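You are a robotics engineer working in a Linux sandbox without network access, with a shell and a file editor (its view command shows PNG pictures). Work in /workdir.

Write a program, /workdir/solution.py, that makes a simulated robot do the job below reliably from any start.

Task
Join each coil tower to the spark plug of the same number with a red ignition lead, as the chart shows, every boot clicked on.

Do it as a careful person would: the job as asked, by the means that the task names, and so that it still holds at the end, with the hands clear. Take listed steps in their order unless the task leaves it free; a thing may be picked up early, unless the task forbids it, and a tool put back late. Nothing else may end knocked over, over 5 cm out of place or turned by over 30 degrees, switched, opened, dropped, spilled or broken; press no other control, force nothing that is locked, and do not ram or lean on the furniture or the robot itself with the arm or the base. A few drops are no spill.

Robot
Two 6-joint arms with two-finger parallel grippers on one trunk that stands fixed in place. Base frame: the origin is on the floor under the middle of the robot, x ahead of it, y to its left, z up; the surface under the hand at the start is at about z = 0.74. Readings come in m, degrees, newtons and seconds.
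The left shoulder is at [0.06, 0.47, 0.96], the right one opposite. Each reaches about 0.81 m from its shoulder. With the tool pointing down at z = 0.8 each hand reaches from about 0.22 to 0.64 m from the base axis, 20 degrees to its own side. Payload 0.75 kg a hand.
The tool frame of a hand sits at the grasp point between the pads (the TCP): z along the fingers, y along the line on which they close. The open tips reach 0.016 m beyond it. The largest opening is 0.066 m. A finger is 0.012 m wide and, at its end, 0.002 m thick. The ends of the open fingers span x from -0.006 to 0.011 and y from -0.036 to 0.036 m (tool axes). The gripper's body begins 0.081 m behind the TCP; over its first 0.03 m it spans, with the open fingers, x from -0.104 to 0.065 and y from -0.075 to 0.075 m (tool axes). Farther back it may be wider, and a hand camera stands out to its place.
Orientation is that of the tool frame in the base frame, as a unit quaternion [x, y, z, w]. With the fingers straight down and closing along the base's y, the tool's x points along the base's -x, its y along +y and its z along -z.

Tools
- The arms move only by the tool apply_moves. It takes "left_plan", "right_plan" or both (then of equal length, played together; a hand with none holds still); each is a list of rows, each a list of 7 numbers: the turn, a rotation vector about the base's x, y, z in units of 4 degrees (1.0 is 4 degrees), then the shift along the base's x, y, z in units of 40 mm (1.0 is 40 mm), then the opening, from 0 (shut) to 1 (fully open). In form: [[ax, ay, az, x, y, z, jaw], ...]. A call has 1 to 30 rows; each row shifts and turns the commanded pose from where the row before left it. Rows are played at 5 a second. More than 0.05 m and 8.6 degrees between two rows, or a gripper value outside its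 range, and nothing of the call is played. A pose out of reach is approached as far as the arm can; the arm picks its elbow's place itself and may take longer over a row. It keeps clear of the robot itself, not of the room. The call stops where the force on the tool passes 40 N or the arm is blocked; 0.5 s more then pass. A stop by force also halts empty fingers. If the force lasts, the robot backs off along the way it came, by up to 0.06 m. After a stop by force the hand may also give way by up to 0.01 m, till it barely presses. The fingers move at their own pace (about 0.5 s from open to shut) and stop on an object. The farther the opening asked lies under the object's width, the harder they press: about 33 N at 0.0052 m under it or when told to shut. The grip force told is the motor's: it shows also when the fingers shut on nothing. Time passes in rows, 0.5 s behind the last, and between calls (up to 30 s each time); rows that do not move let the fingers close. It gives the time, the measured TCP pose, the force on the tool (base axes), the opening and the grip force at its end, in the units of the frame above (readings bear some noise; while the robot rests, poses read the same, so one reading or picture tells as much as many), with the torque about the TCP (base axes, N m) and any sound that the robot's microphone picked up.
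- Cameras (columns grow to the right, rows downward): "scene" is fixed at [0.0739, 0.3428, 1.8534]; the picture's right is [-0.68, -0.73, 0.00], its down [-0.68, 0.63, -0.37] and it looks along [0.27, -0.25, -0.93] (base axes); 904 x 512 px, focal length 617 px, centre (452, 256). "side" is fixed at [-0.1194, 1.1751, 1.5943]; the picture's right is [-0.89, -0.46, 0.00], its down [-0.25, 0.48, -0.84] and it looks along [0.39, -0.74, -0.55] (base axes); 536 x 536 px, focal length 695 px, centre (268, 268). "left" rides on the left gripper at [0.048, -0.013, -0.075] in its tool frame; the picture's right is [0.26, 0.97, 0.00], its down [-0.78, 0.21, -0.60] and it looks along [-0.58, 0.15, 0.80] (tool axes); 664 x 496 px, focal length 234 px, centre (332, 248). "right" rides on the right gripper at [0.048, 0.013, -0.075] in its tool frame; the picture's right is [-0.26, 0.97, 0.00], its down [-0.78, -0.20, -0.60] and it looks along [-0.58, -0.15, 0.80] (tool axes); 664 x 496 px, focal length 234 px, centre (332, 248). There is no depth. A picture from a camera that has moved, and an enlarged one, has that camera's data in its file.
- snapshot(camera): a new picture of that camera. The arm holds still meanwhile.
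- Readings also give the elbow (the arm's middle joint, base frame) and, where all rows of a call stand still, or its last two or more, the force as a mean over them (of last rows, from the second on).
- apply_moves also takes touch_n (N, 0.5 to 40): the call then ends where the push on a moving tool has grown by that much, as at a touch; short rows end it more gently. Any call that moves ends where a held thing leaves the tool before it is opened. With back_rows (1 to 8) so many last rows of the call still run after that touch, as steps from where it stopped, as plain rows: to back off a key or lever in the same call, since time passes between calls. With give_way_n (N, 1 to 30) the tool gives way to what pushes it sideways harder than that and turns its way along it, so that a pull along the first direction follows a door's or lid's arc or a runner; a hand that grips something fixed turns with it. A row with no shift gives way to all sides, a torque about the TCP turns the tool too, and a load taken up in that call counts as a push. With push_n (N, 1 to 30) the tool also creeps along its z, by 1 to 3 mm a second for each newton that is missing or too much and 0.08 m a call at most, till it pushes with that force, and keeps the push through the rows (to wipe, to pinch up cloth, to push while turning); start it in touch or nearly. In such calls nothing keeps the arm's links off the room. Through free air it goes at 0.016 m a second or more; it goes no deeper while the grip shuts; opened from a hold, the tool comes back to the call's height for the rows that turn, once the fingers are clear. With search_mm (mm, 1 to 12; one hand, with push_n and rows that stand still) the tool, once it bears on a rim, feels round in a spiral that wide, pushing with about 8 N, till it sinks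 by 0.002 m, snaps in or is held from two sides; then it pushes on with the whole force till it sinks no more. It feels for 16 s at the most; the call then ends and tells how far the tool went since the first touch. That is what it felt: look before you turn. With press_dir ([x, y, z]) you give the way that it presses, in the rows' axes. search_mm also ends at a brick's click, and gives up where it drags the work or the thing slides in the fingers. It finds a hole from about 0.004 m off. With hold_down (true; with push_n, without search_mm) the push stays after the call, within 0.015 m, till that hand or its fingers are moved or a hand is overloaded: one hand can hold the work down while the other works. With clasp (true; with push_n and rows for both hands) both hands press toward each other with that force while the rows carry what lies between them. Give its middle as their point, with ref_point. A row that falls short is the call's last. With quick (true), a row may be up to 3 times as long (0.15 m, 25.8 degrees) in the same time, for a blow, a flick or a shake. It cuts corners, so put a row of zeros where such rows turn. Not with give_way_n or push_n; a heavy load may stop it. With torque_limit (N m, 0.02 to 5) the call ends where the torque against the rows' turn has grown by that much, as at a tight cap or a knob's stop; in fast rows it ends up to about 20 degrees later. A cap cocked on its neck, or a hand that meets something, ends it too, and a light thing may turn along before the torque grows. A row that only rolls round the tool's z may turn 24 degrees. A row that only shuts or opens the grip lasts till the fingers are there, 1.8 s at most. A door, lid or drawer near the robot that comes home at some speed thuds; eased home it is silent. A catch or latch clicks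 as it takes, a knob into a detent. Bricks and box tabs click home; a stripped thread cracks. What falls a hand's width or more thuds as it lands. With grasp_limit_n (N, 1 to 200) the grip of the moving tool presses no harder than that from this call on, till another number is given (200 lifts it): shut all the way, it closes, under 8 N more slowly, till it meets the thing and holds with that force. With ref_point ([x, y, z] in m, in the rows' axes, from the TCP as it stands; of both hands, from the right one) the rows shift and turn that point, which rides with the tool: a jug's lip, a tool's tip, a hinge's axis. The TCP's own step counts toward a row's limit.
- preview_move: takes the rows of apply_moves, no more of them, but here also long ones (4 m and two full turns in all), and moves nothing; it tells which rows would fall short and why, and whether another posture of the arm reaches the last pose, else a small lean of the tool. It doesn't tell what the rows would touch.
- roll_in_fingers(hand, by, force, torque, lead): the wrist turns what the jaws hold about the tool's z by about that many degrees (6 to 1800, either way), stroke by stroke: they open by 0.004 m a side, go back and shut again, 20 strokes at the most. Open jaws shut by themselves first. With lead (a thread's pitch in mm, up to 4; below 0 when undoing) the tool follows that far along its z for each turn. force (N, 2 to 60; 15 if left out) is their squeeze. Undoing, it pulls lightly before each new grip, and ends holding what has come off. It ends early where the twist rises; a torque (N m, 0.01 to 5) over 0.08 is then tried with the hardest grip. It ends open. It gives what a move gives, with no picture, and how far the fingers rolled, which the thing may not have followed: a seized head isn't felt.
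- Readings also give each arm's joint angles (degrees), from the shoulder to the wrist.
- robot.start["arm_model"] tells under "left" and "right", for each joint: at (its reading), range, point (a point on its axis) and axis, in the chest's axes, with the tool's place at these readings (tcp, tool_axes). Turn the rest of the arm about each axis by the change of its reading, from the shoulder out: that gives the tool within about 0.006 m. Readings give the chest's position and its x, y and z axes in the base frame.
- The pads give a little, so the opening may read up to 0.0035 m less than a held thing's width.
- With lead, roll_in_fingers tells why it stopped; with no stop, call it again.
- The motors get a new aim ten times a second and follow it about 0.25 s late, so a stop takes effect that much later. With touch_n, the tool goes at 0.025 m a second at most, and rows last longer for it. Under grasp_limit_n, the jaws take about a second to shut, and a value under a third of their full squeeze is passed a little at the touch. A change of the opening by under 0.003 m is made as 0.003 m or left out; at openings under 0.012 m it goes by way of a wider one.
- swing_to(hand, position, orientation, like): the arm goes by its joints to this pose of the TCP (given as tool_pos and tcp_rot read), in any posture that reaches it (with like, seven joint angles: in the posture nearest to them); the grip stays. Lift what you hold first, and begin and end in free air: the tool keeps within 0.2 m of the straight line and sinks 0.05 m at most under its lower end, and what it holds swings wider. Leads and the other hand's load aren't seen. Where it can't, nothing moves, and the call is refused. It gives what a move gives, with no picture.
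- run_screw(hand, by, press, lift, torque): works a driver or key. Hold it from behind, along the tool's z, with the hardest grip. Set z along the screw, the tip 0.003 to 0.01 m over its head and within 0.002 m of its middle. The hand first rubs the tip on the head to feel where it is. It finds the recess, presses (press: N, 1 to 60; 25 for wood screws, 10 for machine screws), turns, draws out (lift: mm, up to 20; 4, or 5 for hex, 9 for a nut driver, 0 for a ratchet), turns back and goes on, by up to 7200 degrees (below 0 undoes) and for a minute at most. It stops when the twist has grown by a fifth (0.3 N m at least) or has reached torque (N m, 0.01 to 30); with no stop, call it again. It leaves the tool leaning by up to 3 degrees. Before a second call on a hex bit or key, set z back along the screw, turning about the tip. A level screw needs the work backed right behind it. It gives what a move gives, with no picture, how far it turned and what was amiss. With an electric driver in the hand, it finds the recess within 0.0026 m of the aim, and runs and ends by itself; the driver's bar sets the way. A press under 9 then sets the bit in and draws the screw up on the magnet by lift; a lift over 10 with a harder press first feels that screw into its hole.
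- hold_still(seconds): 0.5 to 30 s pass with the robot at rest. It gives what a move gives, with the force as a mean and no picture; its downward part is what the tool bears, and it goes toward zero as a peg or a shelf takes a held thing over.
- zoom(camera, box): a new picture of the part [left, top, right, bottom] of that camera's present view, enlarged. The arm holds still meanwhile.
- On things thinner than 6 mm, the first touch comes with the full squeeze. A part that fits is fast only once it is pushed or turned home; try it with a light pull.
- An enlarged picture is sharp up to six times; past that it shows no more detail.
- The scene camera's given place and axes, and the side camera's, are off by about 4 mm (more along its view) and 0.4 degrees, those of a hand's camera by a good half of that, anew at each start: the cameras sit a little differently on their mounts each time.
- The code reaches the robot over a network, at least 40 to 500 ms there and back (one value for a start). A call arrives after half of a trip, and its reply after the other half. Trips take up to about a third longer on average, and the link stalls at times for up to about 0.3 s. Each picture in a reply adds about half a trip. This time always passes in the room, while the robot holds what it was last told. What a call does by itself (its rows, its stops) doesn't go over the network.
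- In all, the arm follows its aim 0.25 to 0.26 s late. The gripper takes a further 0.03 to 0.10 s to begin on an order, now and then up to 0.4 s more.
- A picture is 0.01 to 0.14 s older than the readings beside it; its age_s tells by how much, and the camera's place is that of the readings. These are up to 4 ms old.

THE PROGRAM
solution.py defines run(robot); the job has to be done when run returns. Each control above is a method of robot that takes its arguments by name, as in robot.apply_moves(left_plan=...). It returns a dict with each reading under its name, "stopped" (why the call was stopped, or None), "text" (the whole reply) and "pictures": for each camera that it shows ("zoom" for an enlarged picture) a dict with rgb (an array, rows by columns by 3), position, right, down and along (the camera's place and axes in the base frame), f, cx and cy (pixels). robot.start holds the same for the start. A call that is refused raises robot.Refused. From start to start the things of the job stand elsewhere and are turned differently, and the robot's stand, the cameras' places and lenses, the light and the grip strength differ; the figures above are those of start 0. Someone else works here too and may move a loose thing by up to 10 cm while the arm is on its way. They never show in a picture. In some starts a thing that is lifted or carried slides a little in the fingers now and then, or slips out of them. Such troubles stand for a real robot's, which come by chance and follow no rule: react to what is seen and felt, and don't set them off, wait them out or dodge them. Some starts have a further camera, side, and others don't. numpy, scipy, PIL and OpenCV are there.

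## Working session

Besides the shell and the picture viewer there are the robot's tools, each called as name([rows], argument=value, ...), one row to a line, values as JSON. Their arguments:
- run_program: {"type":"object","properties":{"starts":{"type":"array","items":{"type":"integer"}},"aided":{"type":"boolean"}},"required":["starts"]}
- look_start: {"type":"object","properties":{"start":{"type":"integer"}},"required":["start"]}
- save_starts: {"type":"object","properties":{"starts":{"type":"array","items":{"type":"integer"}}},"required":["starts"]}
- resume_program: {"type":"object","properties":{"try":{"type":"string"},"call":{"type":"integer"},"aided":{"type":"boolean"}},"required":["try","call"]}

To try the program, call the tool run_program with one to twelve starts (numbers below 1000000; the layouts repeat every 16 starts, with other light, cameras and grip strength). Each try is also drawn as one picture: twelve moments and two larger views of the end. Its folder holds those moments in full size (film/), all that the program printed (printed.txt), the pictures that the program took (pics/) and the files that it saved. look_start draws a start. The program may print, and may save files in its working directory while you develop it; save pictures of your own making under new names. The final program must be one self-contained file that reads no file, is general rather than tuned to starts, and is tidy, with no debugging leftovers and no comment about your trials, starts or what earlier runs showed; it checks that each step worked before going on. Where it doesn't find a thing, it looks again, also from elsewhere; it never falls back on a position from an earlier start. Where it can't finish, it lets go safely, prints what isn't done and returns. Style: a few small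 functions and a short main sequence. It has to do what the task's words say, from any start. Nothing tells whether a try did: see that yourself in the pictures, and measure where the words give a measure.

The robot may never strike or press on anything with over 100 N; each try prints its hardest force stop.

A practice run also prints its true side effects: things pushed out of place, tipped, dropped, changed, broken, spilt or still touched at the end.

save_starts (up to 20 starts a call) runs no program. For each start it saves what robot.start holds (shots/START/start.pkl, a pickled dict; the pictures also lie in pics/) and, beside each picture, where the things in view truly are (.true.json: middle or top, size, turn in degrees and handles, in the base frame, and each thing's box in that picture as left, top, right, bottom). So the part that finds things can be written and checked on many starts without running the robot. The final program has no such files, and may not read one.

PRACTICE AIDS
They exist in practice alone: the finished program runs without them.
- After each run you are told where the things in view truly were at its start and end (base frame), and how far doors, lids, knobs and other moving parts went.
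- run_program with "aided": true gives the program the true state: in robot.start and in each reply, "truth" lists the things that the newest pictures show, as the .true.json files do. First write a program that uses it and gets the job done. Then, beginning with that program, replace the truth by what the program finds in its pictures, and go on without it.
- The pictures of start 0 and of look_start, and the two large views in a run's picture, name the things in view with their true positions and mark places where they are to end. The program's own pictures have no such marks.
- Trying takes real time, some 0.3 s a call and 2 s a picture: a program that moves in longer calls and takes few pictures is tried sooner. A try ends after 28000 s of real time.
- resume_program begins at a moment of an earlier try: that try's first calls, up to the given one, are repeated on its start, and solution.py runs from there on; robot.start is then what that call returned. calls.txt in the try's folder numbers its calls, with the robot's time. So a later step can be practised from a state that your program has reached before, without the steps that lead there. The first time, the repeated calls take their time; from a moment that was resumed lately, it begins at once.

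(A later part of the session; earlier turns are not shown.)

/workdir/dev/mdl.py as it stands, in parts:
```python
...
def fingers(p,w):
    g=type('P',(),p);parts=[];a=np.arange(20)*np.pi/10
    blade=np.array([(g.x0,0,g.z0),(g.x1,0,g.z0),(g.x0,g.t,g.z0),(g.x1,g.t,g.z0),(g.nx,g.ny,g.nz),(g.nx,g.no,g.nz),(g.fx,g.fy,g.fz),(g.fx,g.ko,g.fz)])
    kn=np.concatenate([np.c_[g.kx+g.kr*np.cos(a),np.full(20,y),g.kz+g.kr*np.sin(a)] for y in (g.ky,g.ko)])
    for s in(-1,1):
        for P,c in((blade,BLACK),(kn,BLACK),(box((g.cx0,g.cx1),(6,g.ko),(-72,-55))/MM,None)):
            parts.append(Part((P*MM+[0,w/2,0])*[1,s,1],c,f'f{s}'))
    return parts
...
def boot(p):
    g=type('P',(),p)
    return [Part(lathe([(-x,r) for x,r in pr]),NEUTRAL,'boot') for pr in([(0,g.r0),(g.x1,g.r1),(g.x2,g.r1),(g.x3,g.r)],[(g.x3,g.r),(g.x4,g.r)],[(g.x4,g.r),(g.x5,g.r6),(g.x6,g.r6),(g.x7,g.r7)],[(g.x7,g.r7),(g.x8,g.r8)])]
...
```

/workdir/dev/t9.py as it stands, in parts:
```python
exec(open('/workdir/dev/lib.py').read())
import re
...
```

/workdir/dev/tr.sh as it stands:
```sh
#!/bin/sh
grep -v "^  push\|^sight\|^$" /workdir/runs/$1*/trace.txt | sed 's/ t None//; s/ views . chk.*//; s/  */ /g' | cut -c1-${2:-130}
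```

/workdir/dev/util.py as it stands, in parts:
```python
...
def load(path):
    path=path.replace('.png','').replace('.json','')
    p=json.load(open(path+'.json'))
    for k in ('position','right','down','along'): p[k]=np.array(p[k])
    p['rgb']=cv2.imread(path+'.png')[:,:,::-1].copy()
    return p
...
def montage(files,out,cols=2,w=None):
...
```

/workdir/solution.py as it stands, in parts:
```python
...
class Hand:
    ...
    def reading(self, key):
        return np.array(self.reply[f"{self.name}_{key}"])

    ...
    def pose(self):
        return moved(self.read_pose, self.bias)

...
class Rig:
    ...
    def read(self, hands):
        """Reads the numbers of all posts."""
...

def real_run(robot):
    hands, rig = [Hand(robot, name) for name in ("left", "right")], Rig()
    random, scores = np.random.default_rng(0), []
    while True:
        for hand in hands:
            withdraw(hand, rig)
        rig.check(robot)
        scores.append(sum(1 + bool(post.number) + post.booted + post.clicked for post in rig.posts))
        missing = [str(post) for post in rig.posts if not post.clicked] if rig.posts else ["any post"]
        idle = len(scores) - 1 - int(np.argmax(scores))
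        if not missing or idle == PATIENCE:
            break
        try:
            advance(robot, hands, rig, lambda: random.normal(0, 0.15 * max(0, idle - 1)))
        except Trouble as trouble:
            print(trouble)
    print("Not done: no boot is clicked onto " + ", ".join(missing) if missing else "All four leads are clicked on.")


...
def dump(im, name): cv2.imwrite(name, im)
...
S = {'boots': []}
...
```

```bash
cd /workdir && dev/tr.sh 027_start62 110 | grep -v "^down\|^partner" | tail -62
```

```text
lifted 196 z 0.829 w 0.0193 [-0.4 0.6 -3.5]
VIEW 45 call 210 t1.00 t1.00 p1.00 p1.00 p0.99 t0.96
grasp left tower cost 0.0 seats True back 0 [0.453 0.063] [37.5 22. 0. ] stretch 0.564
lying 46 0.8 0.78 [-6.1 -1.6 3.8] [-0.5 -4.6 -0.1]
lifted 218 z 0.8216 w 0.0188 [-0.1 0.7 -2.7]
held 47 0.67 0.84 [-1.2 0.5 3. ] [ 1.3 2.3 -0.1]
aim 48 tower 3 0.6 [-0. -0.9 0.4] [-0. -0. 0.]
VIEW 49 call 251 t1.00 p1.00 p0.99 t0.96 p0.61
grasp right plug cost 0.35 seats True back 0 [ 0.426 -0.147] [-52.5 22. 0. ] stretch 0.508
lying 51 0.91 0.58 [ 10. 0.2 -23.7] [ 4.2 -8.4 0.8]
lifted 259 z 0.8203 w 0.0109 [ 2.7 -0.7 -8.5]
held 52 0.77 0.6 [-13.7 -0.1 4.1] [-0.3 7.5 0. ]
aim 53 plug 3 0.66 [ 1. 2.3 -0.7] [ 0.1 -0.1 0.2]
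STOP 276 stopped in row 2 (right hand): the force on the tool passed its limit at 40 N (the readings are from 
PRESS_ON plug 3
STOP 301 stopped in row 1 (right hand): the arm was blocked; the commanded pose is now the measured one
PRESS_ON plug 3
STOP 313 stopped in row 1 (right hand): the held thing left the tool; the commanded pose is now the measured o
stopped in row 1 (right hand): the held thing left the tool; the commanded pose is now the measured one
PRESS_ON plug 3
STOP 335 stopped in row 3 (right hand): the force on the tool passed its limit at 40 N (the readings are from 
PRESS_ON plug 3
VIEW 54 call 374 t1.00 p0.99 p0.99 t0.96 t1.00 p0.99 p0.99 t0.96 p1.00 t0.99 p0.97 p0.62 t0.61
grasp left plug cost 0.47 seats False back 0 [0.405 0.21 ] [ 82.5 22. -10. ] stretch 0.471
lying 56 0.81 0.8 [5.7 3.6 2.5] [ -6. -25.2 0.4]
lifted 382 z 0.8306 w 0.0112 [-0.6 -0.7 -2.8]
VIEW 57 call 396 t1.00 p0.99 p0.99 p0.98 t0.96
grasp right plug cost 0.48 seats True back 0 [ 0.491 -0.059] [-22.5 22. 0. ] stretch 0.56
lying 59 0.94 0.86 [-2.8 -1.5 2.4] [ 1.2 -13.8 0.3]
lifted 404 z 0.8222 w 0.0106 [-0.6 -0.2 -3.4]
held 60 0.7 0.72 [-7.5 -0.1 7.7] [-0.8 -0.1 0. ]
aim 61 plug 3 0.73 [2.2 0.1 0.4] [ 0. -0.1 0.1]
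STOP 425 stopped in row 2 (right hand): the arm was blocked; the commanded pose is now the measured one
PRESS_ON plug 3
STOP 456 stopped in row 2 (right hand): the force on the tool passed its limit at 40 N (the readings are from 
PRESS_ON plug 3
VIEW 62 call 490 t1.00 p0.99 p0.99 t0.96
grasp right tower cost 0.19 seats True back 0 [ 0.483 -0.34 ] [-22.5 30. 0. ] stretch 0.359
lying 63 0.78 0.9 [-0.5 0.8 3.7] [ 2. -0.2 0. ]
lifted 499 z 0.8311 w 0.0188 [-1.6 1. -3.5]
held 64 0.56 0.73 [ 3.2 -0.4 0.8] [-0.9 1.1 0. ]
aim 65 tower 2 0.75 [-0.2 0.5 -0. ] [ 0.1 -0.1 0.1]
VIEW 66 call 535 p1.00 p0.99 t0.97
grasp right plug cost 0.0 seats True back 0 [ 0.393 -0.204] [-60. 22. -0.] stretch 0.455
lying 68 0.91 0.85 [-0.3 0.5 4.7] [2. 0.2 0.6]
lifted 543 z 0.8293 w 0.0112 [-0.7 -0.3 -3.4]
held 69 0.61 0.78 [ 0.6 -0.2 0. ] [-0.2 -0.1 -0. ]
aim 70 plug 2 0.73 [ 1.4 0. -0.2] [-0. -0. 0.2]
VIEW 71 call 576 p0.99 t0.96
grasp left plug cost 0.05 seats True back 0 [0.665 0.374] [-7.5 22. 0. ] stretch 0.504
lying 72 0.91 0.86 [-0.4 -8.3 -1. ] [ 0.6 0.8 -0. ]
lifted 585 z 0.8281 w 0.0112 [-0.9 1.1 -4.2]
held 73 0.71 0.84 [-2.3 0. -0.9] [-0.3 -0.2 -0. ]
aim 74 plug 1 0.06 [-0.4 -0.5 -0.6] [ 0. -0. -0.]
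STOP 616 stopped in row 2 (left hand): the force on the tool passed its limit at 40 N (the readings are from a
VIEW 75 call 626 t1.00
grasp left tower cost 0.0 seats True back 0 [0.399 0.219] [60. 22. 0.] stretch 0.443
lying 77 0.75 0.78 [-5.2 0. 4.7] [-1.6 0.8 0. ]
lifted 634 z 0.8339 w 0.019 [-0.7 0.1 -3.1]
held 78 0.67 0.77 [-1.3 0.3 1.5] [ 0.4 1.3 -0. ]
aim 79 tower 1 0.78 [-0. -0.3 0.2] [ 0. -0. 0.]
All four leads are clicked on.
```

```bash
cd /workdir && grep -A45 "^aim 53" runs/027_start62/trace.txt | sed 's/  */ /g' | cut -c1-110;  grep -A40 "^aim 61" runs/027_start62/trace.txt | sed 's/  */ /g' | cut -c1-110; python3 - <<'E'
import sys; sys.path.insert(0,'dev'); import util,glob
r='runs/027_start62/'
util.montage([glob.glob(r+f'd{n:03d}*')[0] for n in (51,52,53,60,61,74)],'pics/m.png',3,520)
E
```

```text
aim 53 plug 3 0.66 [ 1. 2.3 -0.7] [ 0.1 -0.1 0.2]
 push 270 2 [ 4.7 0. -1.7] [ 0.4 -0.3 -0.2] [-13. -1.9 1.1] 0.0165 
 push 271 4 [ 6.3 1.2 -2.6] [ 0.1 -0.5 -0.3] [-24.1 -8.1 4.6] 0.0165 
 push 272 6 [ 8.1 2. -2.4] [ 0.3 -0.6 -0.4] [-24.8 -8.3 2.9] 0.0165 
 push 273 8 [12.5 1.8 -2.2] [ 0.3 -0.5 -0.1] [-26.1 -7.8 3.7] 0.0165 
 push 274 10 [13.2 2.2 -2.3] [ 0.3 -0.8 -0.5] [-33.9 -12.6 5.9] 0.0165 
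 push 275 12 [13.6 2.3 -2.3] [ 0.3 -1.1 -0.6] [-35.6 -11.9 4.7] 0.0165 
STOP 276 stopped in row 2 (right hand): the force on the tool passed its limit at 40 N (the readings are from 
 push 277 0 [13.2 0.8 -1.7] [-0.2 -1.2 -0.8] [-3.7 -3.6 3.3] 0.0165 
PRESS_ON plug 3
 push 289 2 [18.3 3.1 -3.6] [-0.5 -0.4 -0.3] [-12.3 -5.9 4.3] 0.0137 
 push 290 4 [18.2 3.9 -3.9] [-0.2 -0.5 -0.3] [-11.6 -2.1 2.4] 0.0137 
 push 291 6 [18.3 4.2 -3.9] [-0.2 -0.5 -0.3] [-15.9 -5.8 3.1] 0.0137 
 push 292 8 [18.3 4.3 -3.9] [-0.2 -0.5 -0.3] [-16. -4.2 3.9] 0.0137 
 push 293 10 [18.2 4.5 -4. ] [-0.2 -0.5 -0.3] [-17.7 -2.3 3. ] 0.0137 
 push 294 12 [18.2 4.7 -4. ] [-0.3 -0.5 -0.1] [-18.1 -3.3 3.2] 0.0137 
 push 295 14 [18.3 4.6 -4. ] [-0.3 -0.5 -0.2] [-23.7 -5. 3. ] 0.0137 
 push 296 16 [18.4 4.9 -4. ] [-0.2 -0.5 -0.2] [-24.9 -4.9 4.3] 0.0137 
 push 297 18 [18.3 5.1 -3.9] [-0.2 -0.5 -0.2] [-25.9 -4. 4.7] 0.0137 
 push 298 20 [18.4 5.3 -3.6] [-0.2 -0.4 -0.2] [-28.6 -6.6 4. ] 0.0137 
 push 299 22 [18.5 5.3 -3.6] [-0.2 -0.4 -0.2] [-30.3 -5.8 4.7] 0.0137 
 push 300 24 [18.7 5.5 -3.3] [-0.1 -0.4 -0.2] [-36.2 -7.9 3.7] 0.0137 
STOP 301 stopped in row 1 (right hand): the arm was blocked; the commanded pose is now the measured one
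 push 302 0 [16.3 4.1 -4.1] [-0.5 -0.9 -0.3] [-6.7 -5.1 2.5] 0.0118 
PRESS_ON plug 3
STOP 313 stopped in row 1 (right hand): the held thing left the tool; the commanded pose is now the measured o
stopped in row 1 (right hand): the held thing left the tool; the commanded pose is now the measured one
PRESS_ON plug 3
 push 325 2 [21. -1.2 0.3] [ 0.5 -0.5 -0.6] [-14.6 -10.6 10.9] 0.0076 
 push 326 4 [20.9 -1.3 0.3] [ 0.6 -0.6 -0.7] [-15.2 -9.9 8.4] 0.0076 
 push 327 6 [23.5 -3.5 1.3] [ 0.4 -0.3 -0.9] [-13.3 -7.5 10.9] 0.007 
 push 328 8 [30.5 -4.6 5.2] [ 0.1 0.2 -0.5] [-13.8 -7.6 7.3] 0.0067 
 push 329 10 [36.8 -4.5 6.2] [-0.1 0.1 -0.2] [-21.3 -10.8 9.1] 0.0067 
 push 330 12 [42. -7.5 2.6] [-0.4 -0.2 -0.4] [-26.8 -12.5 9.9] 0.0059 
 push 331 0 [42.3 -9. 0.3] [-0.7 -0.4 -0.5] [-11. -9. 8.3] 0.0 
STOP 335 stopped in row 3 (right hand): the force on the tool passed its limit at 40 N (the readings are from 
PRESS_ON plug 3
 push 345 2 [18.8 7.7 1.4] [0.4 0.1 0.7] [-13.9 -5.2 4.7] 0.0008 
 push 346 4 [19.8 7.7 2.2] [0.4 0.2 0.7] [-14.7 -5.7 4.8] 0.0008 
 push 347 6 [19.9 8.1 2.5] [0.5 0.3 0.5] [-15. -4.3 4.4] 0.0008 
 push 348 8 [20.3 8.1 2.3] [0.6 0.2 0.6] [-17.5 -5.8 4. ] 0.0008 
 push 349 10 [21.7 8.7 2.8] [0.5 0.3 0.6] [-18.5 -4. 4.9] 0.0006 
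 push 350 12 [22.8 9.1 2.7] [0.3 0.1 0.7] [-21.7 -2.4 5.5] 0.0008 
 push 351 14 [22.9 9.6 2.7] [0.5 0.1 0.6] [-23.9 -4.4 5.7] 0.0008 
 push 352 16 [22.9 9.8 2.7] [0.5 0.1 0.6] [-26.4 -6.3 5. ] 0.0008 
 push 353 18 [23.7 10.9 2.4] [ 0.5 -0. 0.7] [-26.9 -4.7 6.6] 0.0011 
aim 61 plug 3 0.73 [2.2 0.1 0.4] [ 0. -0.1 0.1]
 push 415 2 [ 2.9 1.9 -1.1] [ 0.1 -0.3 0. ] [-10.4 0. 4.3] 0.0165 
 push 416 4 [ 3.1 2.1 -1.1] [ 0. -0.3 0. ] [-11.6 -0.8 3.3] 0.0165 
 push 417 6 [8.1 1.1 1. ] [-0.3 0. 0.2] [-12.7 -2. 1.9] 0.0165 
 push 418 8 [10.5 1.9 0.6] [0. 0. 0.2] [-17.2 -4. 3.4] 0.0165 
 push 419 10 [13.9 2.1 0.7] [0.1 0. 0. ] [-20.4 -3.7 2.2] 0.0165 
 push 420 12 [16.5 2.3 0.5] [-0.1 0.1 0.2] [-22.8 -4.9 3.5] 0.0165 
 push 421 14 [17.2 2.7 0.5] [ 0.1 -0.2 -0.2] [-29.3 -7.1 5.3] 0.0165 
 push 422 16 [17.6 3. 0.5] [ 0.1 -0.3 -0.3] [-29.2 -7.3 6.2] 0.0165 
 push 423 18 [17.7 3.2 0.4] [ 0.1 -0.4 -0.2] [-31.1 -6.5 5.1] 0.0165 
 push 424 20 [18. 3.3 0.3] [ 0.1 -0.4 -0.2] [-32. -5.6 5.3] 0.0165 
STOP 425 stopped in row 2 (right hand): the arm was blocked; the commanded pose is now the measured one
 push 426 0 [18.3 1.6 0.9] [-0.3 -0.3 -0.1] [-3.3 -2.5 3.2] 0.0165 
PRESS_ON plug 3
 push 438 2 [20. 3.4 0.3] [0.3 0.1 0.1] [-7.1 -2. 3. ] 0.0078 
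 push 439 4 [20. 3.3 0.1] [ 0.2 -0. 0.1] [-7.6 -2.7 0.6] 0.0078 
 push 440 6 [20. 3.4 0. ] [ 0.2 -0. 0.1] [-10. -2.5 1.4] 0.0078 
 push 441 8 [20. 3.5 0. ] [ 0.1 -0. 0.2] [-10.7 -1.7 0.8] 0.0078 
 push 442 10 [20. 3.6 -0.1] [ 0.1 -0. 0.2] [-15.7 -4.6 1. ] 0.0078 
 push 443 12 [20. 3.7 -0.1] [ 0.1 -0. 0.2] [-15.3 -1. 0.8] 0.0076 
 push 444 14 [20.3 3.7 -0.1] [-0. -0. 0.3] [-19.5 -4.9 1.2] 0.0076 
 push 445 16 [20.4 3.7 -0.1] [ 0. -0. 0.4] [-21.8 -4.4 1.1] 0.0076 
 push 446 18 [20.3 3.9 -0.2] [ 0.1 -0. 0.2] [-23.4 -3.3 2.1] 0.0076 
 push 447 20 [20.5 4.1 -0.1] [ 0. -0. 0.4] [-22.2 -1.5 1.7] 0.0076 
 push 448 22 [20.6 4.1 0.1] [0. 0.1 0.4] [-23.7 -2.3 0.9] 0.0076 
 push 449 24 [20.8 4.2 0.1] [0. 0.1 0.4] [-26.1 -0.7 0.4] 0.0076 
 push 450 26 [21.1 4.1 0.1] [0.1 0.1 0.4] [-27.8 -2.9 -0.2] 0.0076 
 push 451 28 [21.6 4.2 0.3] [0.1 0.2 0.4] [-28.6 -3.9 -0.2] 0.0076 
 push 452 30 [22.3 4.3 0.3] [0.2 0.3 0.2] [-32.4 -7.1 0.1] 0.0076 
 push 453 32 [23. 4.6 0.3] [0.4 0.3 0.2] [-32.7 -6.4 -1.2] 0.0076 
 push 454 34 [23.7 4.4 1. ] [0.4 0.6 0.2] [-32.4 -6. -1.7] 0.0076 
 push 455 36 [24.8 4.7 0.9] [0.6 0.7 0. ] [-35.4 -8.8 -2. ] 0.0076 
STOP 456 stopped in row 2 (right hand): the force on the tool passed its limit at 40 N (the readings are from 
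 push 457 0 [24.3 3. 0.4] [ 0.4 0.4 -0.3] [-1.5 -1.9 0.9] 0.0056 
PRESS_ON plug 3
 push 469 2 [21.9 1.6 0.9] [0.3 0.2 0.2] [-6.9 -5.4 0.7] 0.0056 
 push 470 4 [22.8 1.4 0.8] [0. 0.2 0.4] [-10.3 -4.6 2.8] 0.0056 
 push 471 6 [23.1 2. 0.7] [0.2 0.2 0.1] [-11.8 -5. 2.2] 0.0056 
 push 472 8 [23.4 2.3 0.5] [0.2 0.2 0.2] [-12.6 -3.9 2.8] 0.0056 
 push 473 10 [23.8 2.5 0.2] [0.1 0.2 0.2] [-17.3 -5.8 2.4] 0.0056 
 push 474 12 [23.9 2.7 -0. ] [0.1 0.2 0.2] [-17.4 -5.8 2.3] 0.0056 
```

View /workdir/pics/m.png

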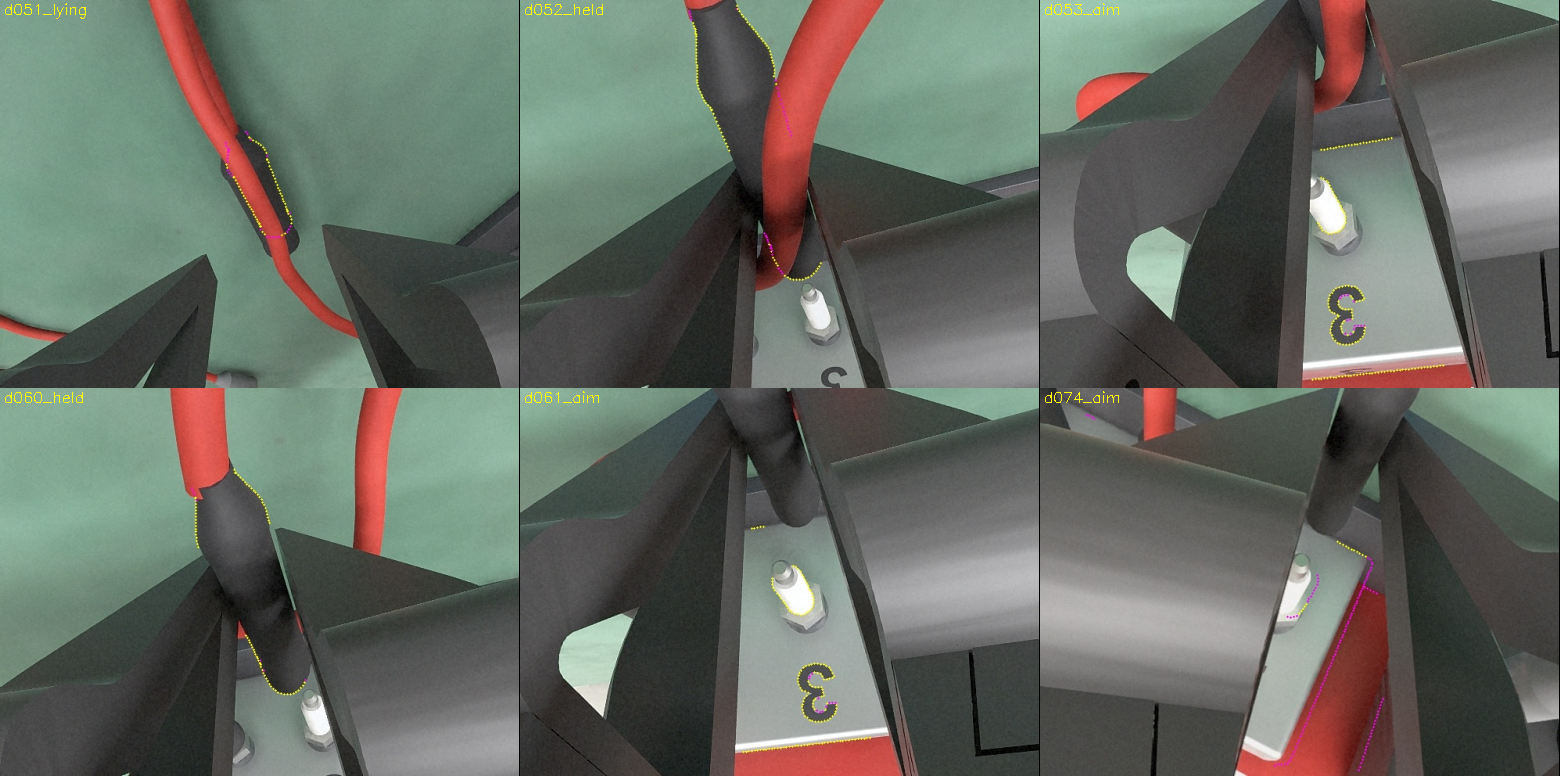

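```bash
cd /workdir && python3 - <<'E'
import sys; sys.path.insert(0,'dev'); import util,glob
fs=sorted(glob.glob('runs/027_start62/d*view*'))[:9]+sorted(glob.glob('runs/027_start49/d*view*'))[:12]
util.montage(fs,'pics/m.png',3,620)
E
```

```text
(no output)
```

View /workdir/pics/m.png

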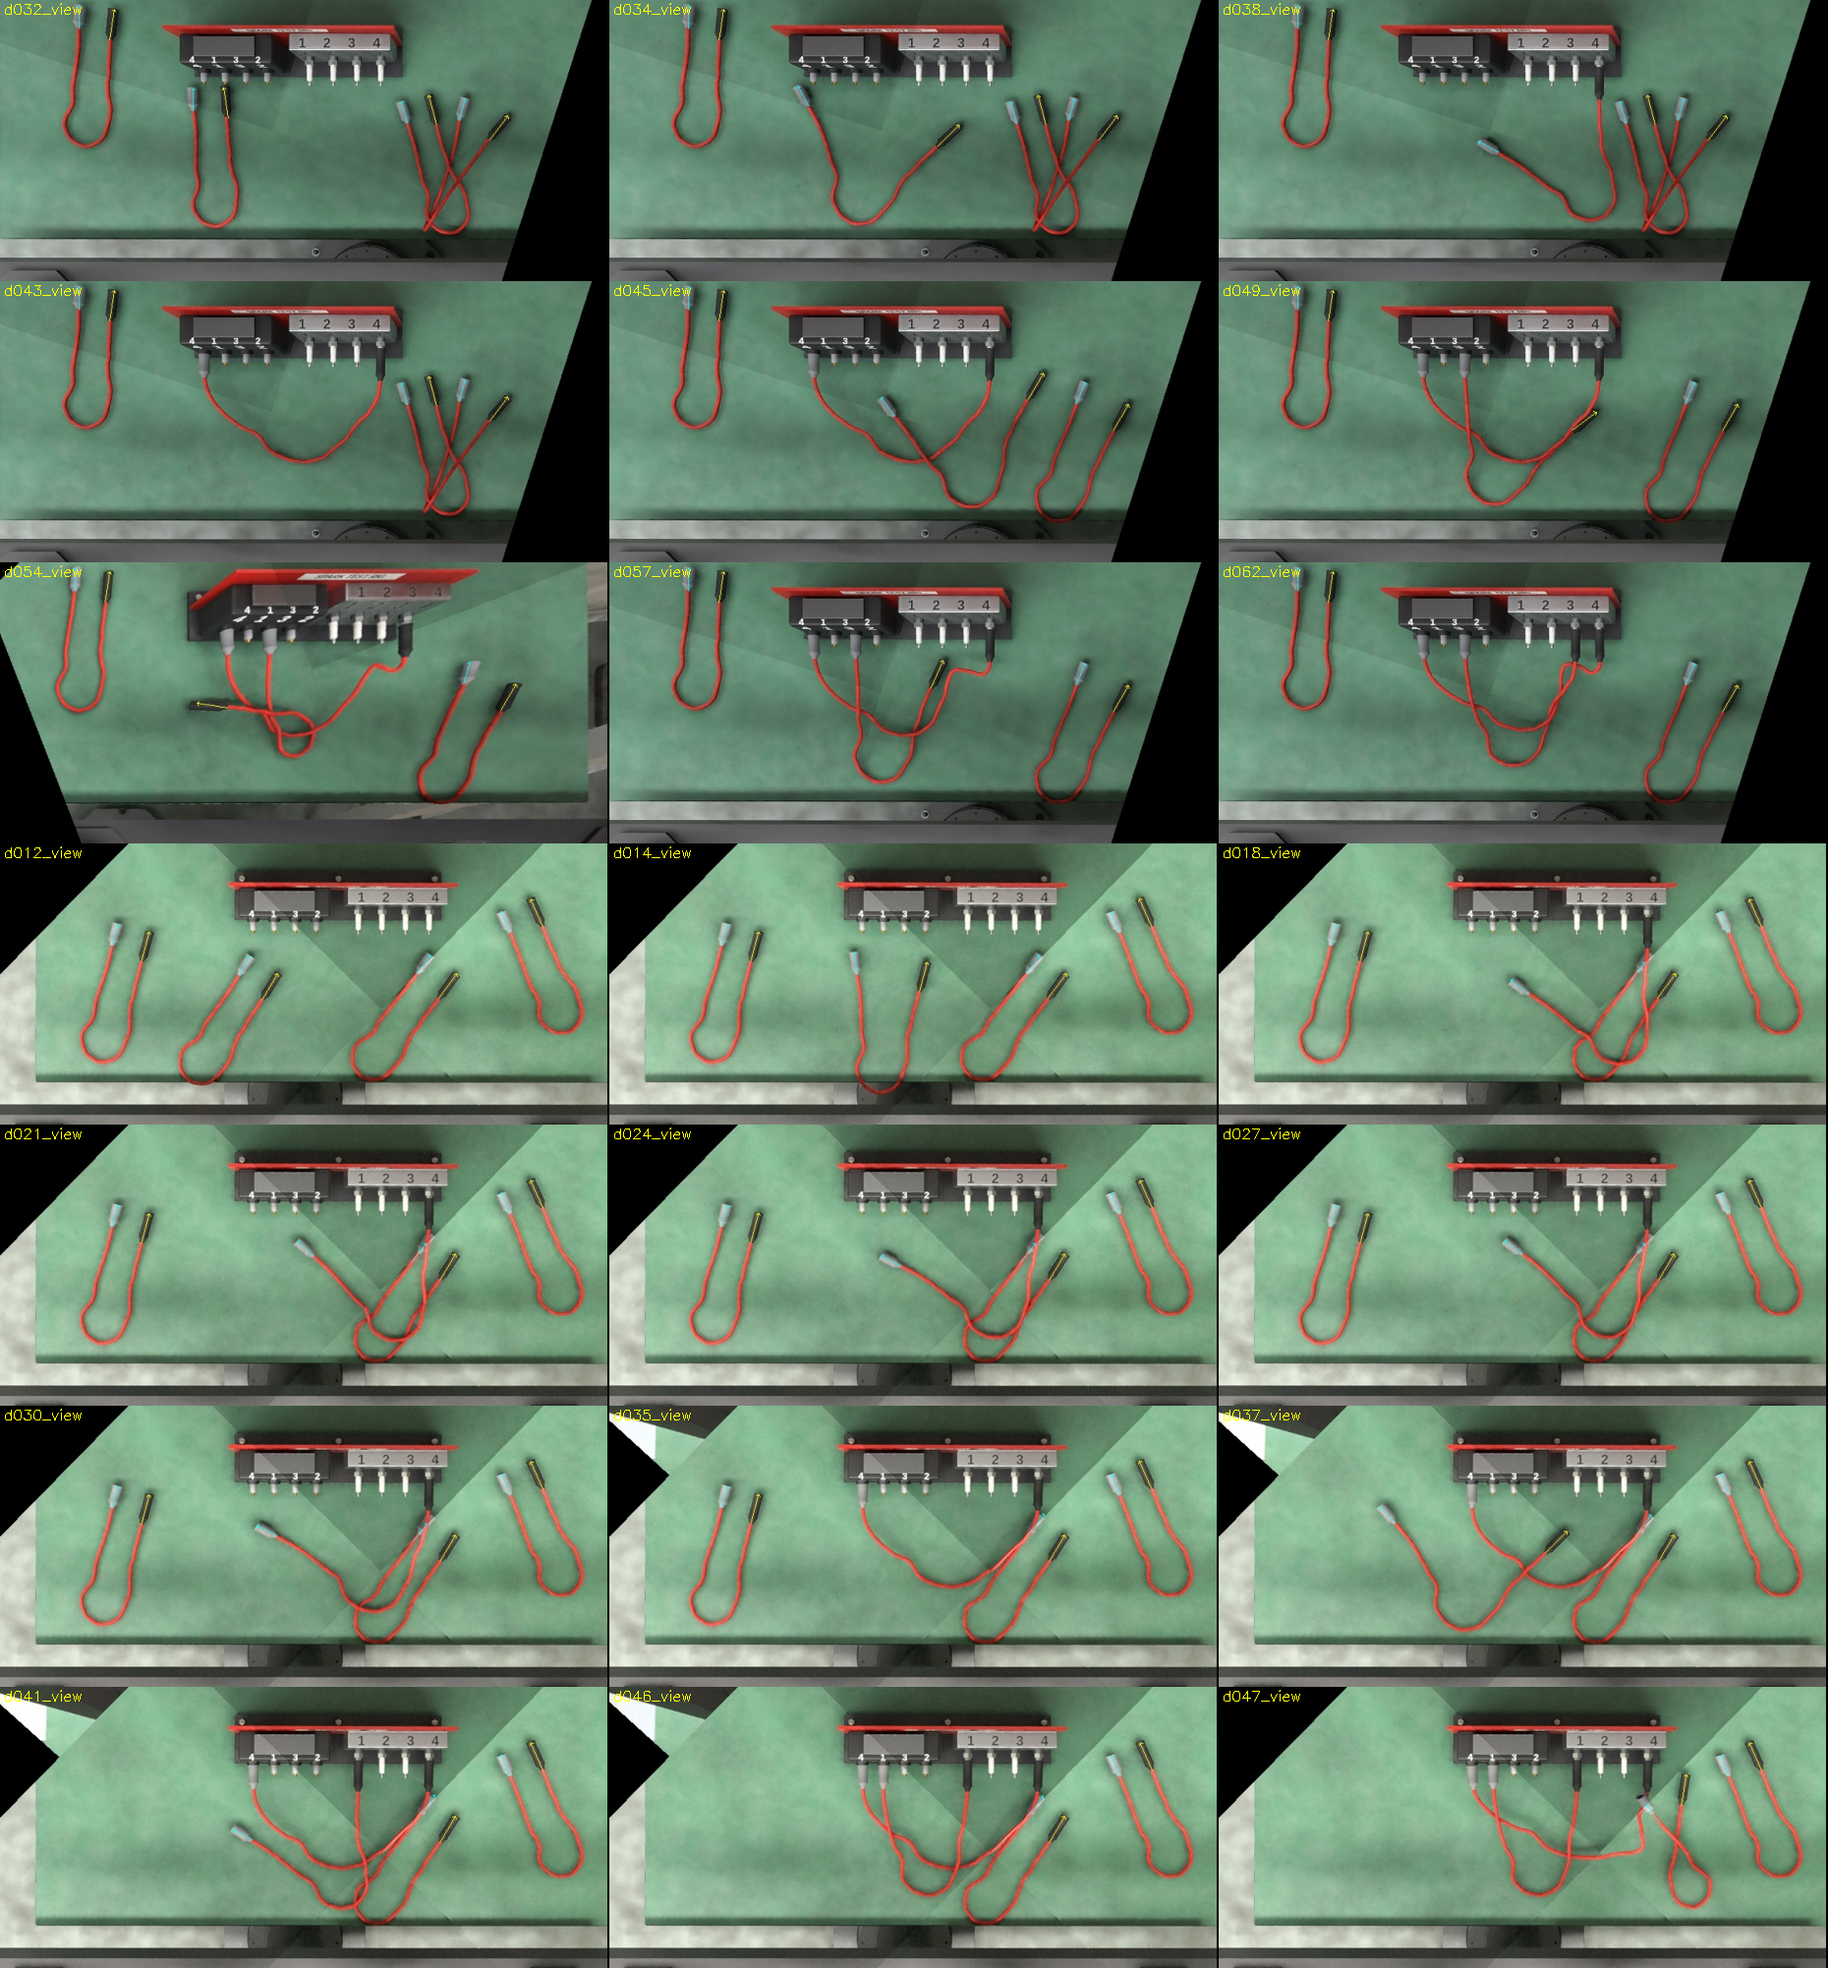

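```bash
cd /workdir && cp -r src dev/src_ctx6a
ls runs/027_start54 | grep -v "^d0\|^d1"; ls runs/027_start54/pics | head -12; ls runs/027_start54/pics | wc -l; head -12 runs/027_start54/calls.txt | cut -c1-150; cat dev/util.py | head -30; nproc; python3 -c "
import pickle
log,st=pickle.load(open('runs/027_start54/log.pkl','rb')); print(st['arm_model']['right']); print(log[0][0],log[0][1],log[0][2].keys())"
```

```text
calls.txt
film
film.png
log.pkl
pics
printed.txt
solution.py
trace.txt
000_left.json
000_left.png
000_right.json
000_right.png
000_scene.json
000_scene.png
000_side.json
000_side.png
003_scene.json
003_scene.png
004_scene.json
004_scene.png
392
1 2.4 s apply_moves
2 4.4 s apply_moves
3 4.5 s snapshot
4 4.8 s snapshot
5 6.1 s snapshot
6 8.6 s apply_moves
7 10.4 s apply_moves
8 10.6 s zoom
9 12.1 s apply_moves
10 12.2 s zoom
11 13.8 s apply_moves
12 13.9 s zoom
import numpy as np, json, cv2, pickle, glob
def load(path):
    path=path.replace('.png','').replace('.json','')
    p=json.load(open(path+'.json'))
    for k in ('position','right','down','along'): p[k]=np.array(p[k])
    p['rgb']=cv2.imread(path+'.png')[:,:,::-1].copy()
    return p
def ray(p,u,v):
    d=p['along']+p['right']*(u-p['cx'])/p['f']+p['down']*(v-p['cy'])/p['f']
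    return d/np.linalg.norm(d)
def tri(obs):
    A=np.zeros((3,3));b=np.zeros(3)
    for p,u,v in obs:
        d=ray(p,u,v);M=np.eye(3)-np.outer(d,d);A+=M;b+=M@p['position']
    return np.linalg.solve(A,b)
def onz(p,u,v,z):
    d=ray(p,u,v);return p['position']+d*(z-p['position'][2])/d[2]
def proj(p,X):
    d=np.asarray(X,float)-p['position'];z=d@p['along']
    return np.stack([p['cx']+p['f']*(d@p['right'])/z,p['cy']+p['f']*(d@p['down'])/z],-1)
def montage(files,out,cols=2,w=None):
    ims=[cv2.imread(f) if isinstance(f,str) else f for f in files]
    h0,w0=ims[0].shape[:2]
    w=w or w0; h=int(h0*w/w0)
    o=[]
    for f,i in zip(files,ims):
        s=min(w/i.shape[1],h/i.shape[0]); j=cv2.resize(i,None,fx=s,fy=s,interpolation=cv2.INTER_AREA)[:h,:w]
        c=np.zeros((h,w,3),np.uint8); c[:j.shape[0],:j.shape[1]]=j
        if isinstance(f,str): cv2.putText(c,f.split('/')[-1][:-4],(3,14),0,0.5,(0,255,255),1)
        o.append(c)
2
{'at': [59.77, 9.15, 0.0, 76.69, -0.01, 95.44, 59.49], 'range': [[-175.0, 175.0], [-104.0, 70.0], [0.0, 0.0], [2.0, 178.0], [-175.0, 175.0], [-105.0, 126.0], [-175.0, 175.0]], 'point': [[0.06, -0.47, -0.048], [0.06, -0.47, 0.0], [0.06, -0.47, 0.0], [0.1136, -0.378, 0.2867], [0.2141, -0.2056, 0.3012], [0.2643, -0.1195, 0.3085], [0.2631, -0.1215, 0.2037]], 'axis': [[0.0, 0.0, 1.0], [-0.864, 0.5035, 0.0], [0.0, 0.0, 0.0], [-0.864, 0.5035, 0.0], [0.5022, 0.8617, 0.0725], [-0.864, 0.5035, -0.0003], [-0.011, -0.0194, -0.9998]], 'slides': [False, False, False, False, False, False, False], 'tcp': [0.2621, -0.1233, 0.1088], 'tool_axes': [[-0.9999, -0.004, 0.0103], [-0.0042, 0.9998, -0.0194], [-0.0102, -0.0194, -0.9998]]}
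apply_moves {'left_plan': [[-0.033089728991300894, -0.33755635615867036, 0.007904417846761807, -0.8771875, 0.33906250000000004, -0.0062500000000000056, 1.0], [-0.033089728991300894, -0.33755635615867036, 0.007904417846761807, -0.8771875, 0.33906250000000004, -0.0062500000000000056, 1.0], [-0.033089728991300894, -0.33755635615867036, 0.007904417846761807, -0.8771875, 0.33906250000000004, -0.0062500000000000056, 1.0], [-0.033089728991300894, -0.33755635615867036, 0.007904417846761807, -0.8771875, 0.33906250000000004, -0.0062500000000000056, 1.0], [-0.033089728991300894, -0.33755635615867036, 0.007904417846761807, -0.8771875, 0.33906250000000004, -0.0062500000000000056, 1.0], [-0.033089728991300894, -0.33755635615867036, 0.007904417846761807, -0.8771875, 0.33906250000000004, -0.0062500000000000056, 1.0], [-0.033089728991300894, -0.33755635615867036, 0.007904417846761807, -0.8771875, 0.33906250000000004, -0.0062500000000000056, 1.0], [-0.033089728991300894, -0.33755635615867036, 0.007904417846761807, -0.8771875, 0.33906250000000004, -0.0062500000000000056, 1.0]]} dict_keys(['stopped', 'text', 'time_s', 'left_tool_pos', 'left_tcp_rot', 'left_force', 'left_moment', 'left_gripper_width', 'left_grasp_force', 'left_joint angles', 'left_elbow', 'right_tool_pos', 'right_tcp_rot', 'right_force', 'right_moment', 'right_gripper_width', 'right_grasp_force', 'right_joint angles', 'right_elbow', "left joints allow a turn about the tool's z of", 'chest position', 'chest axes'])
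```

```bash
cd /workdir && cat > dev/replay.py <<'E'
"""replay(run, hook): runs the run's own program on its recorded replies; hook(ns, robot, what, *a) gets the notes."""
import sys,glob,pickle,os,io,contextlib; sys.path.insert(0,'/workdir/dev'); import util, numpy as np
class Done(Exception): pass
class Fake:
    class Refused(Exception): pass
    def __init__(s, run, last=10**9):
        s.run=glob.glob(f'/workdir/runs/{run}*')[0]; s.full,st=pickle.load(open(s.run+'/log.pkl','rb')); s.log=[]; s.last=min(last,len(s.full))
        s.start=dict(st,pictures=s.pics(0))
    def pics(s,i): return {os.path.basename(f)[:-4].split('_',1)[1].split('_')[0]:util.load(f) for f in glob.glob(f'{s.run}/pics/{i:03d}_*.png')}
    def __getattr__(s,name):
        def call(**kw):
            if len(s.log)>=s.last: raise Done
            e=s.full[len(s.log)]; s.log.append(e)
            if e[0]!=name: print('diverged',len(s.log),name,e[0],file=sys.stderr); raise Done
            p=s.pics(len(s.log))
            if name=='zoom': p={'zoom':list(p.values())[0]}
            return dict(e[2],pictures=p)
        return call
def replay(run,hook,last=10**9):
    r=Fake(run,last); ns={}; exec(open(r.run+'/solution.py').read(),ns)
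    ns['note']=lambda *a: hook(ns,r,*a)
    with contextlib.suppress(Done), contextlib.redirect_stdout(io.StringIO()): ns['real_run'](r)
    return ns,r
E
cat > dev/t10.py <<'E'
from replay import *
run=sys.argv[1]; out=[]; S={}
def hook(ns,r,what,*a):
    inv=np.linalg.inv
    if what=='sight':
        y,fit,ratings,pic,hid,rig,h=a; S['rig']=rig.pose
        out.append(dict(what=what,call=len(r.log),hand=h.name,q=h.reading('joint angles'),read=h.read_pose,true=rig.pose@inv(fit.pose)@h.pose,share=fit.share,y=y,rig=rig.pose,mount=h.mount))
    if what=='grasp': S['g']=a[1]
    if what=='aim':
        rig,post,fit,pic,hid=a; h=S['g'].hand
        out.append(dict(what=what,call=len(r.log),hand=h.name,q=h.reading('joint angles'),read=h.read_pose,true=rig.pose@inv(fit.pose)@h.pose,share=fit.share,y=post.y))
    if what=='fit':
        tag,shape,guess,score,fit,pic,hid=a; h=S['g'].hand
        out.append(dict(what=tag,call=len(r.log),hand=h.name,q=h.reading('joint angles'),read=h.read_pose,pose=h.pose,guess=guess,fit=fit.pose,share=fit.share,kind=S['g'].boot.kind.name,cam=pic.pose,mount=h.mount,opening=h.opening,tool=S['g'].tool))
    if what=='view': out.append(dict(what=what,call=len(r.log),boots=[(b.kind.name,b.pose) for b in a[0].boots]))
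ns,r=replay(run,hook)
pickle.dump((out,r.start['arm_model']),open(f'/workdir/dev/obs_{run}.pkl','wb')); print(run,len(out),len(r.log),len(r.full))
E
cd dev && time (for s in 48 49 51 54 58 60 62 63; do echo 027_start$s; done | OMP_NUM_THREADS=1 xargs -P2 -n1 timeout 540 python3 t10.py)
```

```text
Traceback (most recent call last):
  File "/workdir/dev/t10.py", line 16, in <module>
    ns,r=replay(run,hook)
         ~~~~~~^^^^^^^^^^
  File "/workdir/dev/replay.py", line 22, in replay
    with contextlib.suppress(Done), contextlib.redirect_stdout(io.StringIO()): ns['real_run'](r)
                                                                               ~~~~~~~~~~~~~~^^^
  File "<string>", line 1155, in real_run
  File "<string>", line 1133, in advance
  File "<string>", line 592, in read
  File "<string>", line 584, in tour
  File "<string>", line 563, in sight
  File "<string>", line 413, in look
  File "<string>", line 351, in enlarged
  File "/workdir/dev/replay.py", line 16, in call
    if name=='zoom': p={'zoom':list(p.values())[0]}
                               ~~~~~~~~~~~~~~~~^^^
IndexError: list index out of range
Traceback (most recent call last):
  File "/workdir/dev/t10.py", line 16, in <module>
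    ns,r=replay(run,hook)
         ~~~~~~^^^^^^^^^^
  File "/workdir/dev/replay.py", line 22, in replay
    with contextlib.suppress(Done), contextlib.redirect_stdout(io.StringIO()): ns['real_run'](r)
                                                                               ~~~~~~~~~~~~~~^^^
  File "<string>", line 1155, in real_run
  File "<string>", line 1133, in advance
  File "<string>", line 592, in read
  File "<string>", line 584, in tour
  File "<string>", line 563, in sight
  File "<string>", line 413, in look
  File "<string>", line 351, in enlarged
  File "/workdir/dev/replay.py", line 16, in call
    if name=='zoom': p={'zoom':list(p.values())[0]}
                               ~~~~~~~~~~~~~~~~^^^
IndexError: list index out of range
Traceback (most recent call last):
  File "/workdir/dev/t10.py", line 16, in <module>
    ns,r=replay(run,hook)
         ~~~~~~^^^^^^^^^^
  File "/workdir/dev/replay.py", line 22, in replay
    with contextlib.suppress(Done), contextlib.redirect_stdout(io.StringIO()): ns['real_run'](r)
                                                                               ~~~~~~~~~~~~~~^^^
  File "<string>", line 1155, in real_run
  File "<string>", line 1133, in advance
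  File "<string>", line 592, in read
  File "<string>", line 584, in tour
  File "<string>", line 563, in sight
  File "<string>", line 413, in look
  File "<string>", line 351, in enlarged
  File "/workdir/dev/replay.py", line 16, in call
    if name=='zoom': p={'zoom':list(p.values())[0]}
                               ~~~~~~~~~~~~~~~~^^^
IndexError: list index out of range
Traceback (most recent call last):
  File "/workdir/dev/t10.py", line 16, in <module>
    ns,r=replay(run,hook)
         ~~~~~~^^^^^^^^^^
  File "/workdir/dev/replay.py", line 22, in replay
    with contextlib.suppress(Done), contextlib.redirect_stdout(io.StringIO()): ns['real_run'](r)
                                                                               ~~~~~~~~~~~~~~^^^
  File "<string>", line 1155, in real_run
  File "<string>", line 1133, in advance
  File "<string>", line 592, in read
  File "<string>", line 584, in tour
  File "<string>", line 563, in sight
  File "<string>", line 413, in look
  File "<string>", line 351, in enlarged
  File "/workdir/dev/replay.py", line 16, in call
    if name=='zoom': p={'zoom':list(p.values())[0]}
                               ~~~~~~~~~~~~~~~~^^^
IndexError: list index out of range
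Traceback (most recent call last):
  File "/workdir/dev/t10.py", line 16, in <module>
    ns,r=replay(run,hook)
         ~~~~~~^^^^^^^^^^
  File "/workdir/dev/replay.py", line 22, in replay
    with contextlib.suppress(Done), contextlib.redirect_stdout(io.StringIO()): ns['real_run'](r)
                                                                               ~~~~~~~~~~~~~~^^^
  File "<string>", line 1155, in real_run
  File "<string>", line 1133, in advance
  File "<string>", line 592, in read
  File "<string>", line 584, in tour
  File "<string>", line 563, in sight
  File "<string>", line 413, in look
  File "<string>", line 351, in enlarged
  File "/workdir/dev/replay.py", line 16, in call
    if name=='zoom': p={'zoom':list(p.values())[0]}
                               ~~~~~~~~~~~~~~~~^^^
IndexError: list index out of range
Traceback (most recent call last):
  File "/workdir/dev/t10.py", line 16, in <module>
    ns,r=replay(run,hook)
         ~~~~~~^^^^^^^^^^
  File "/workdir/dev/replay.py", line 22, in replay
    with contextlib.suppress(Done), contextlib.redirect_stdout(io.StringIO()): ns['real_run'](r)
                                                                               ~~~~~~~~~~~~~~^^^
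  File "<string>", line 1155, in real_run
  File "<string>", line 1133, in advance
  File "<string>", line 592, in read
  File "<string>", line 584, in tour
  File "<string>", line 563, in sight
  File "<string>", line 413, in look
  File "<string>", line 351, in enlarged
  File "/workdir/dev/replay.py", line 16, in call
    if name=='zoom': p={'zoom':list(p.values())[0]}
                               ~~~~~~~~~~~~~~~~^^^
IndexError: list index out of range
Traceback (most recent call last):
  File "/workdir/dev/t10.py", line 16, in <module>
    ns,r=replay(run,hook)
         ~~~~~~^^^^^^^^^^
  File "/workdir/dev/replay.py", line 22, in replay
    with contextlib.suppress(Done), contextlib.redirect_stdout(io.StringIO()): ns['real_run'](r)
                                                                               ~~~~~~~~~~~~~~^^^
  File "<string>", line 1155, in real_run
  File "<string>", line 1133, in advance
  File "<string>", line 592, in read
  File "<string>", line 584, in tour
  File "<string>", line 563, in sight
  File "<string>", line 413, in look
  File "<string>", line 351, in enlarged
  File "/workdir/dev/replay.py", line 16, in call
    if name=='zoom': p={'zoom':list(p.values())[0]}
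                               ~~~~~~~~~~~~~~~~^^^
IndexError: list index out of range
Traceback (most recent call last):
  File "/workdir/dev/t10.py", line 16, in <module>
    ns,r=replay(run,hook)
         ~~~~~~^^^^^^^^^^
  File "/workdir/dev/replay.py", line 22, in replay
    with contextlib.suppress(Done), contextlib.redirect_stdout(io.StringIO()): ns['real_run'](r)
                                                                               ~~~~~~~~~~~~~~^^^
  File "<string>", line 1155, in real_run
  File "<string>", line 1133, in advance
  File "<string>", line 592, in read
  File "<string>", line 584, in tour
  File "<string>", line 563, in sight
  File "<string>", line 413, in look
  File "<string>", line 351, in enlarged
  File "/workdir/dev/replay.py", line 16, in call
    if name=='zoom': p={'zoom':list(p.values())[0]}
                               ~~~~~~~~~~~~~~~~^^^
IndexError: list index out of range

real	0m10.144s
user	0m16.916s
sys	0m1.845s
```

```bash
cd /workdir && ls runs/027_start54/pics | grep png | sed -n 5,24p | tr '\n' ' '; python3 -c "
import pickle
log,st=pickle.load(open('runs/027_start54/log.pkl','rb')); print([(i+1,e[0][0]) for i,e in enumerate(log) if e[0]!='apply_moves'][:20], sum(e[0]!='apply_moves' for e in log))"; ls runs/027_start54/pics/*.png | wc -l
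```

```text
003_scene.png 004_scene.png 005_scene.png 008_zoom.png 011_zoom.png 013_zoom.png 015_zoom.png 018_zoom.png 020_zoom.png 026_zoom.png 029_zoom.png 031_zoom.png 033_zoom.png 036_zoom.png 038_zoom.png 040_zoom.png 044_scene.png 045_zoom.png 046_zoom.png 047_zoom.png [(3, 's'), (4, 's'), (5, 's'), (8, 'z'), (10, 'z'), (12, 'z'), (14, 'z'), (16, 'z'), (18, 'z'), (23, 'z'), (25, 'z'), (27, 'z'), (29, 'z'), (31, 'z'), (33, 'z'), (35, 'z'), (38, 's'), (39, 'z'), (40, 'z'), (41, 'z')] 192
196
```

```bash
cd /workdir/dev && python3 - <<'E'
s=open('replay.py').read()
s=s.replace("""            p=s.pics(len(s.log))
            if name=='zoom': p={'zoom':list(p.values())[0]}
""","""            p={}
            if name in('zoom','snapshot'): p={'zoom' if name=='zoom' else kw['camera']:util.load(s.files.pop(0))}
""").replace("s.start=dict(st,pictures=s.pics(0))","s.start=dict(st,pictures=s.pics(0)); s.files=sorted((f for f in glob.glob(s.run+'/pics/*.png') if '/000_' not in f),key=lambda f:int(os.path.basename(f).split('_')[0]))")
open('replay.py','w').write(s)
E
time (for s in 48 49 51 54 58 60 62 63; do echo 027_start$s; done | OMP_NUM_THREADS=1 xargs -P2 -n1 timeout 560 python3 t10.py 2>&1 | tail -20 | cut -c1-150)
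```

```text
027_start48 62 505 505
027_start49 66 659 659
027_start51 45 380 380
027_start58 37 396 396
027_start54 62 744 744
027_start60 50 426 426
027_start62 73 658 658
027_start63 38 446 446
real	3m43.160s
user	5m36.658s
sys	0m32.020s
```

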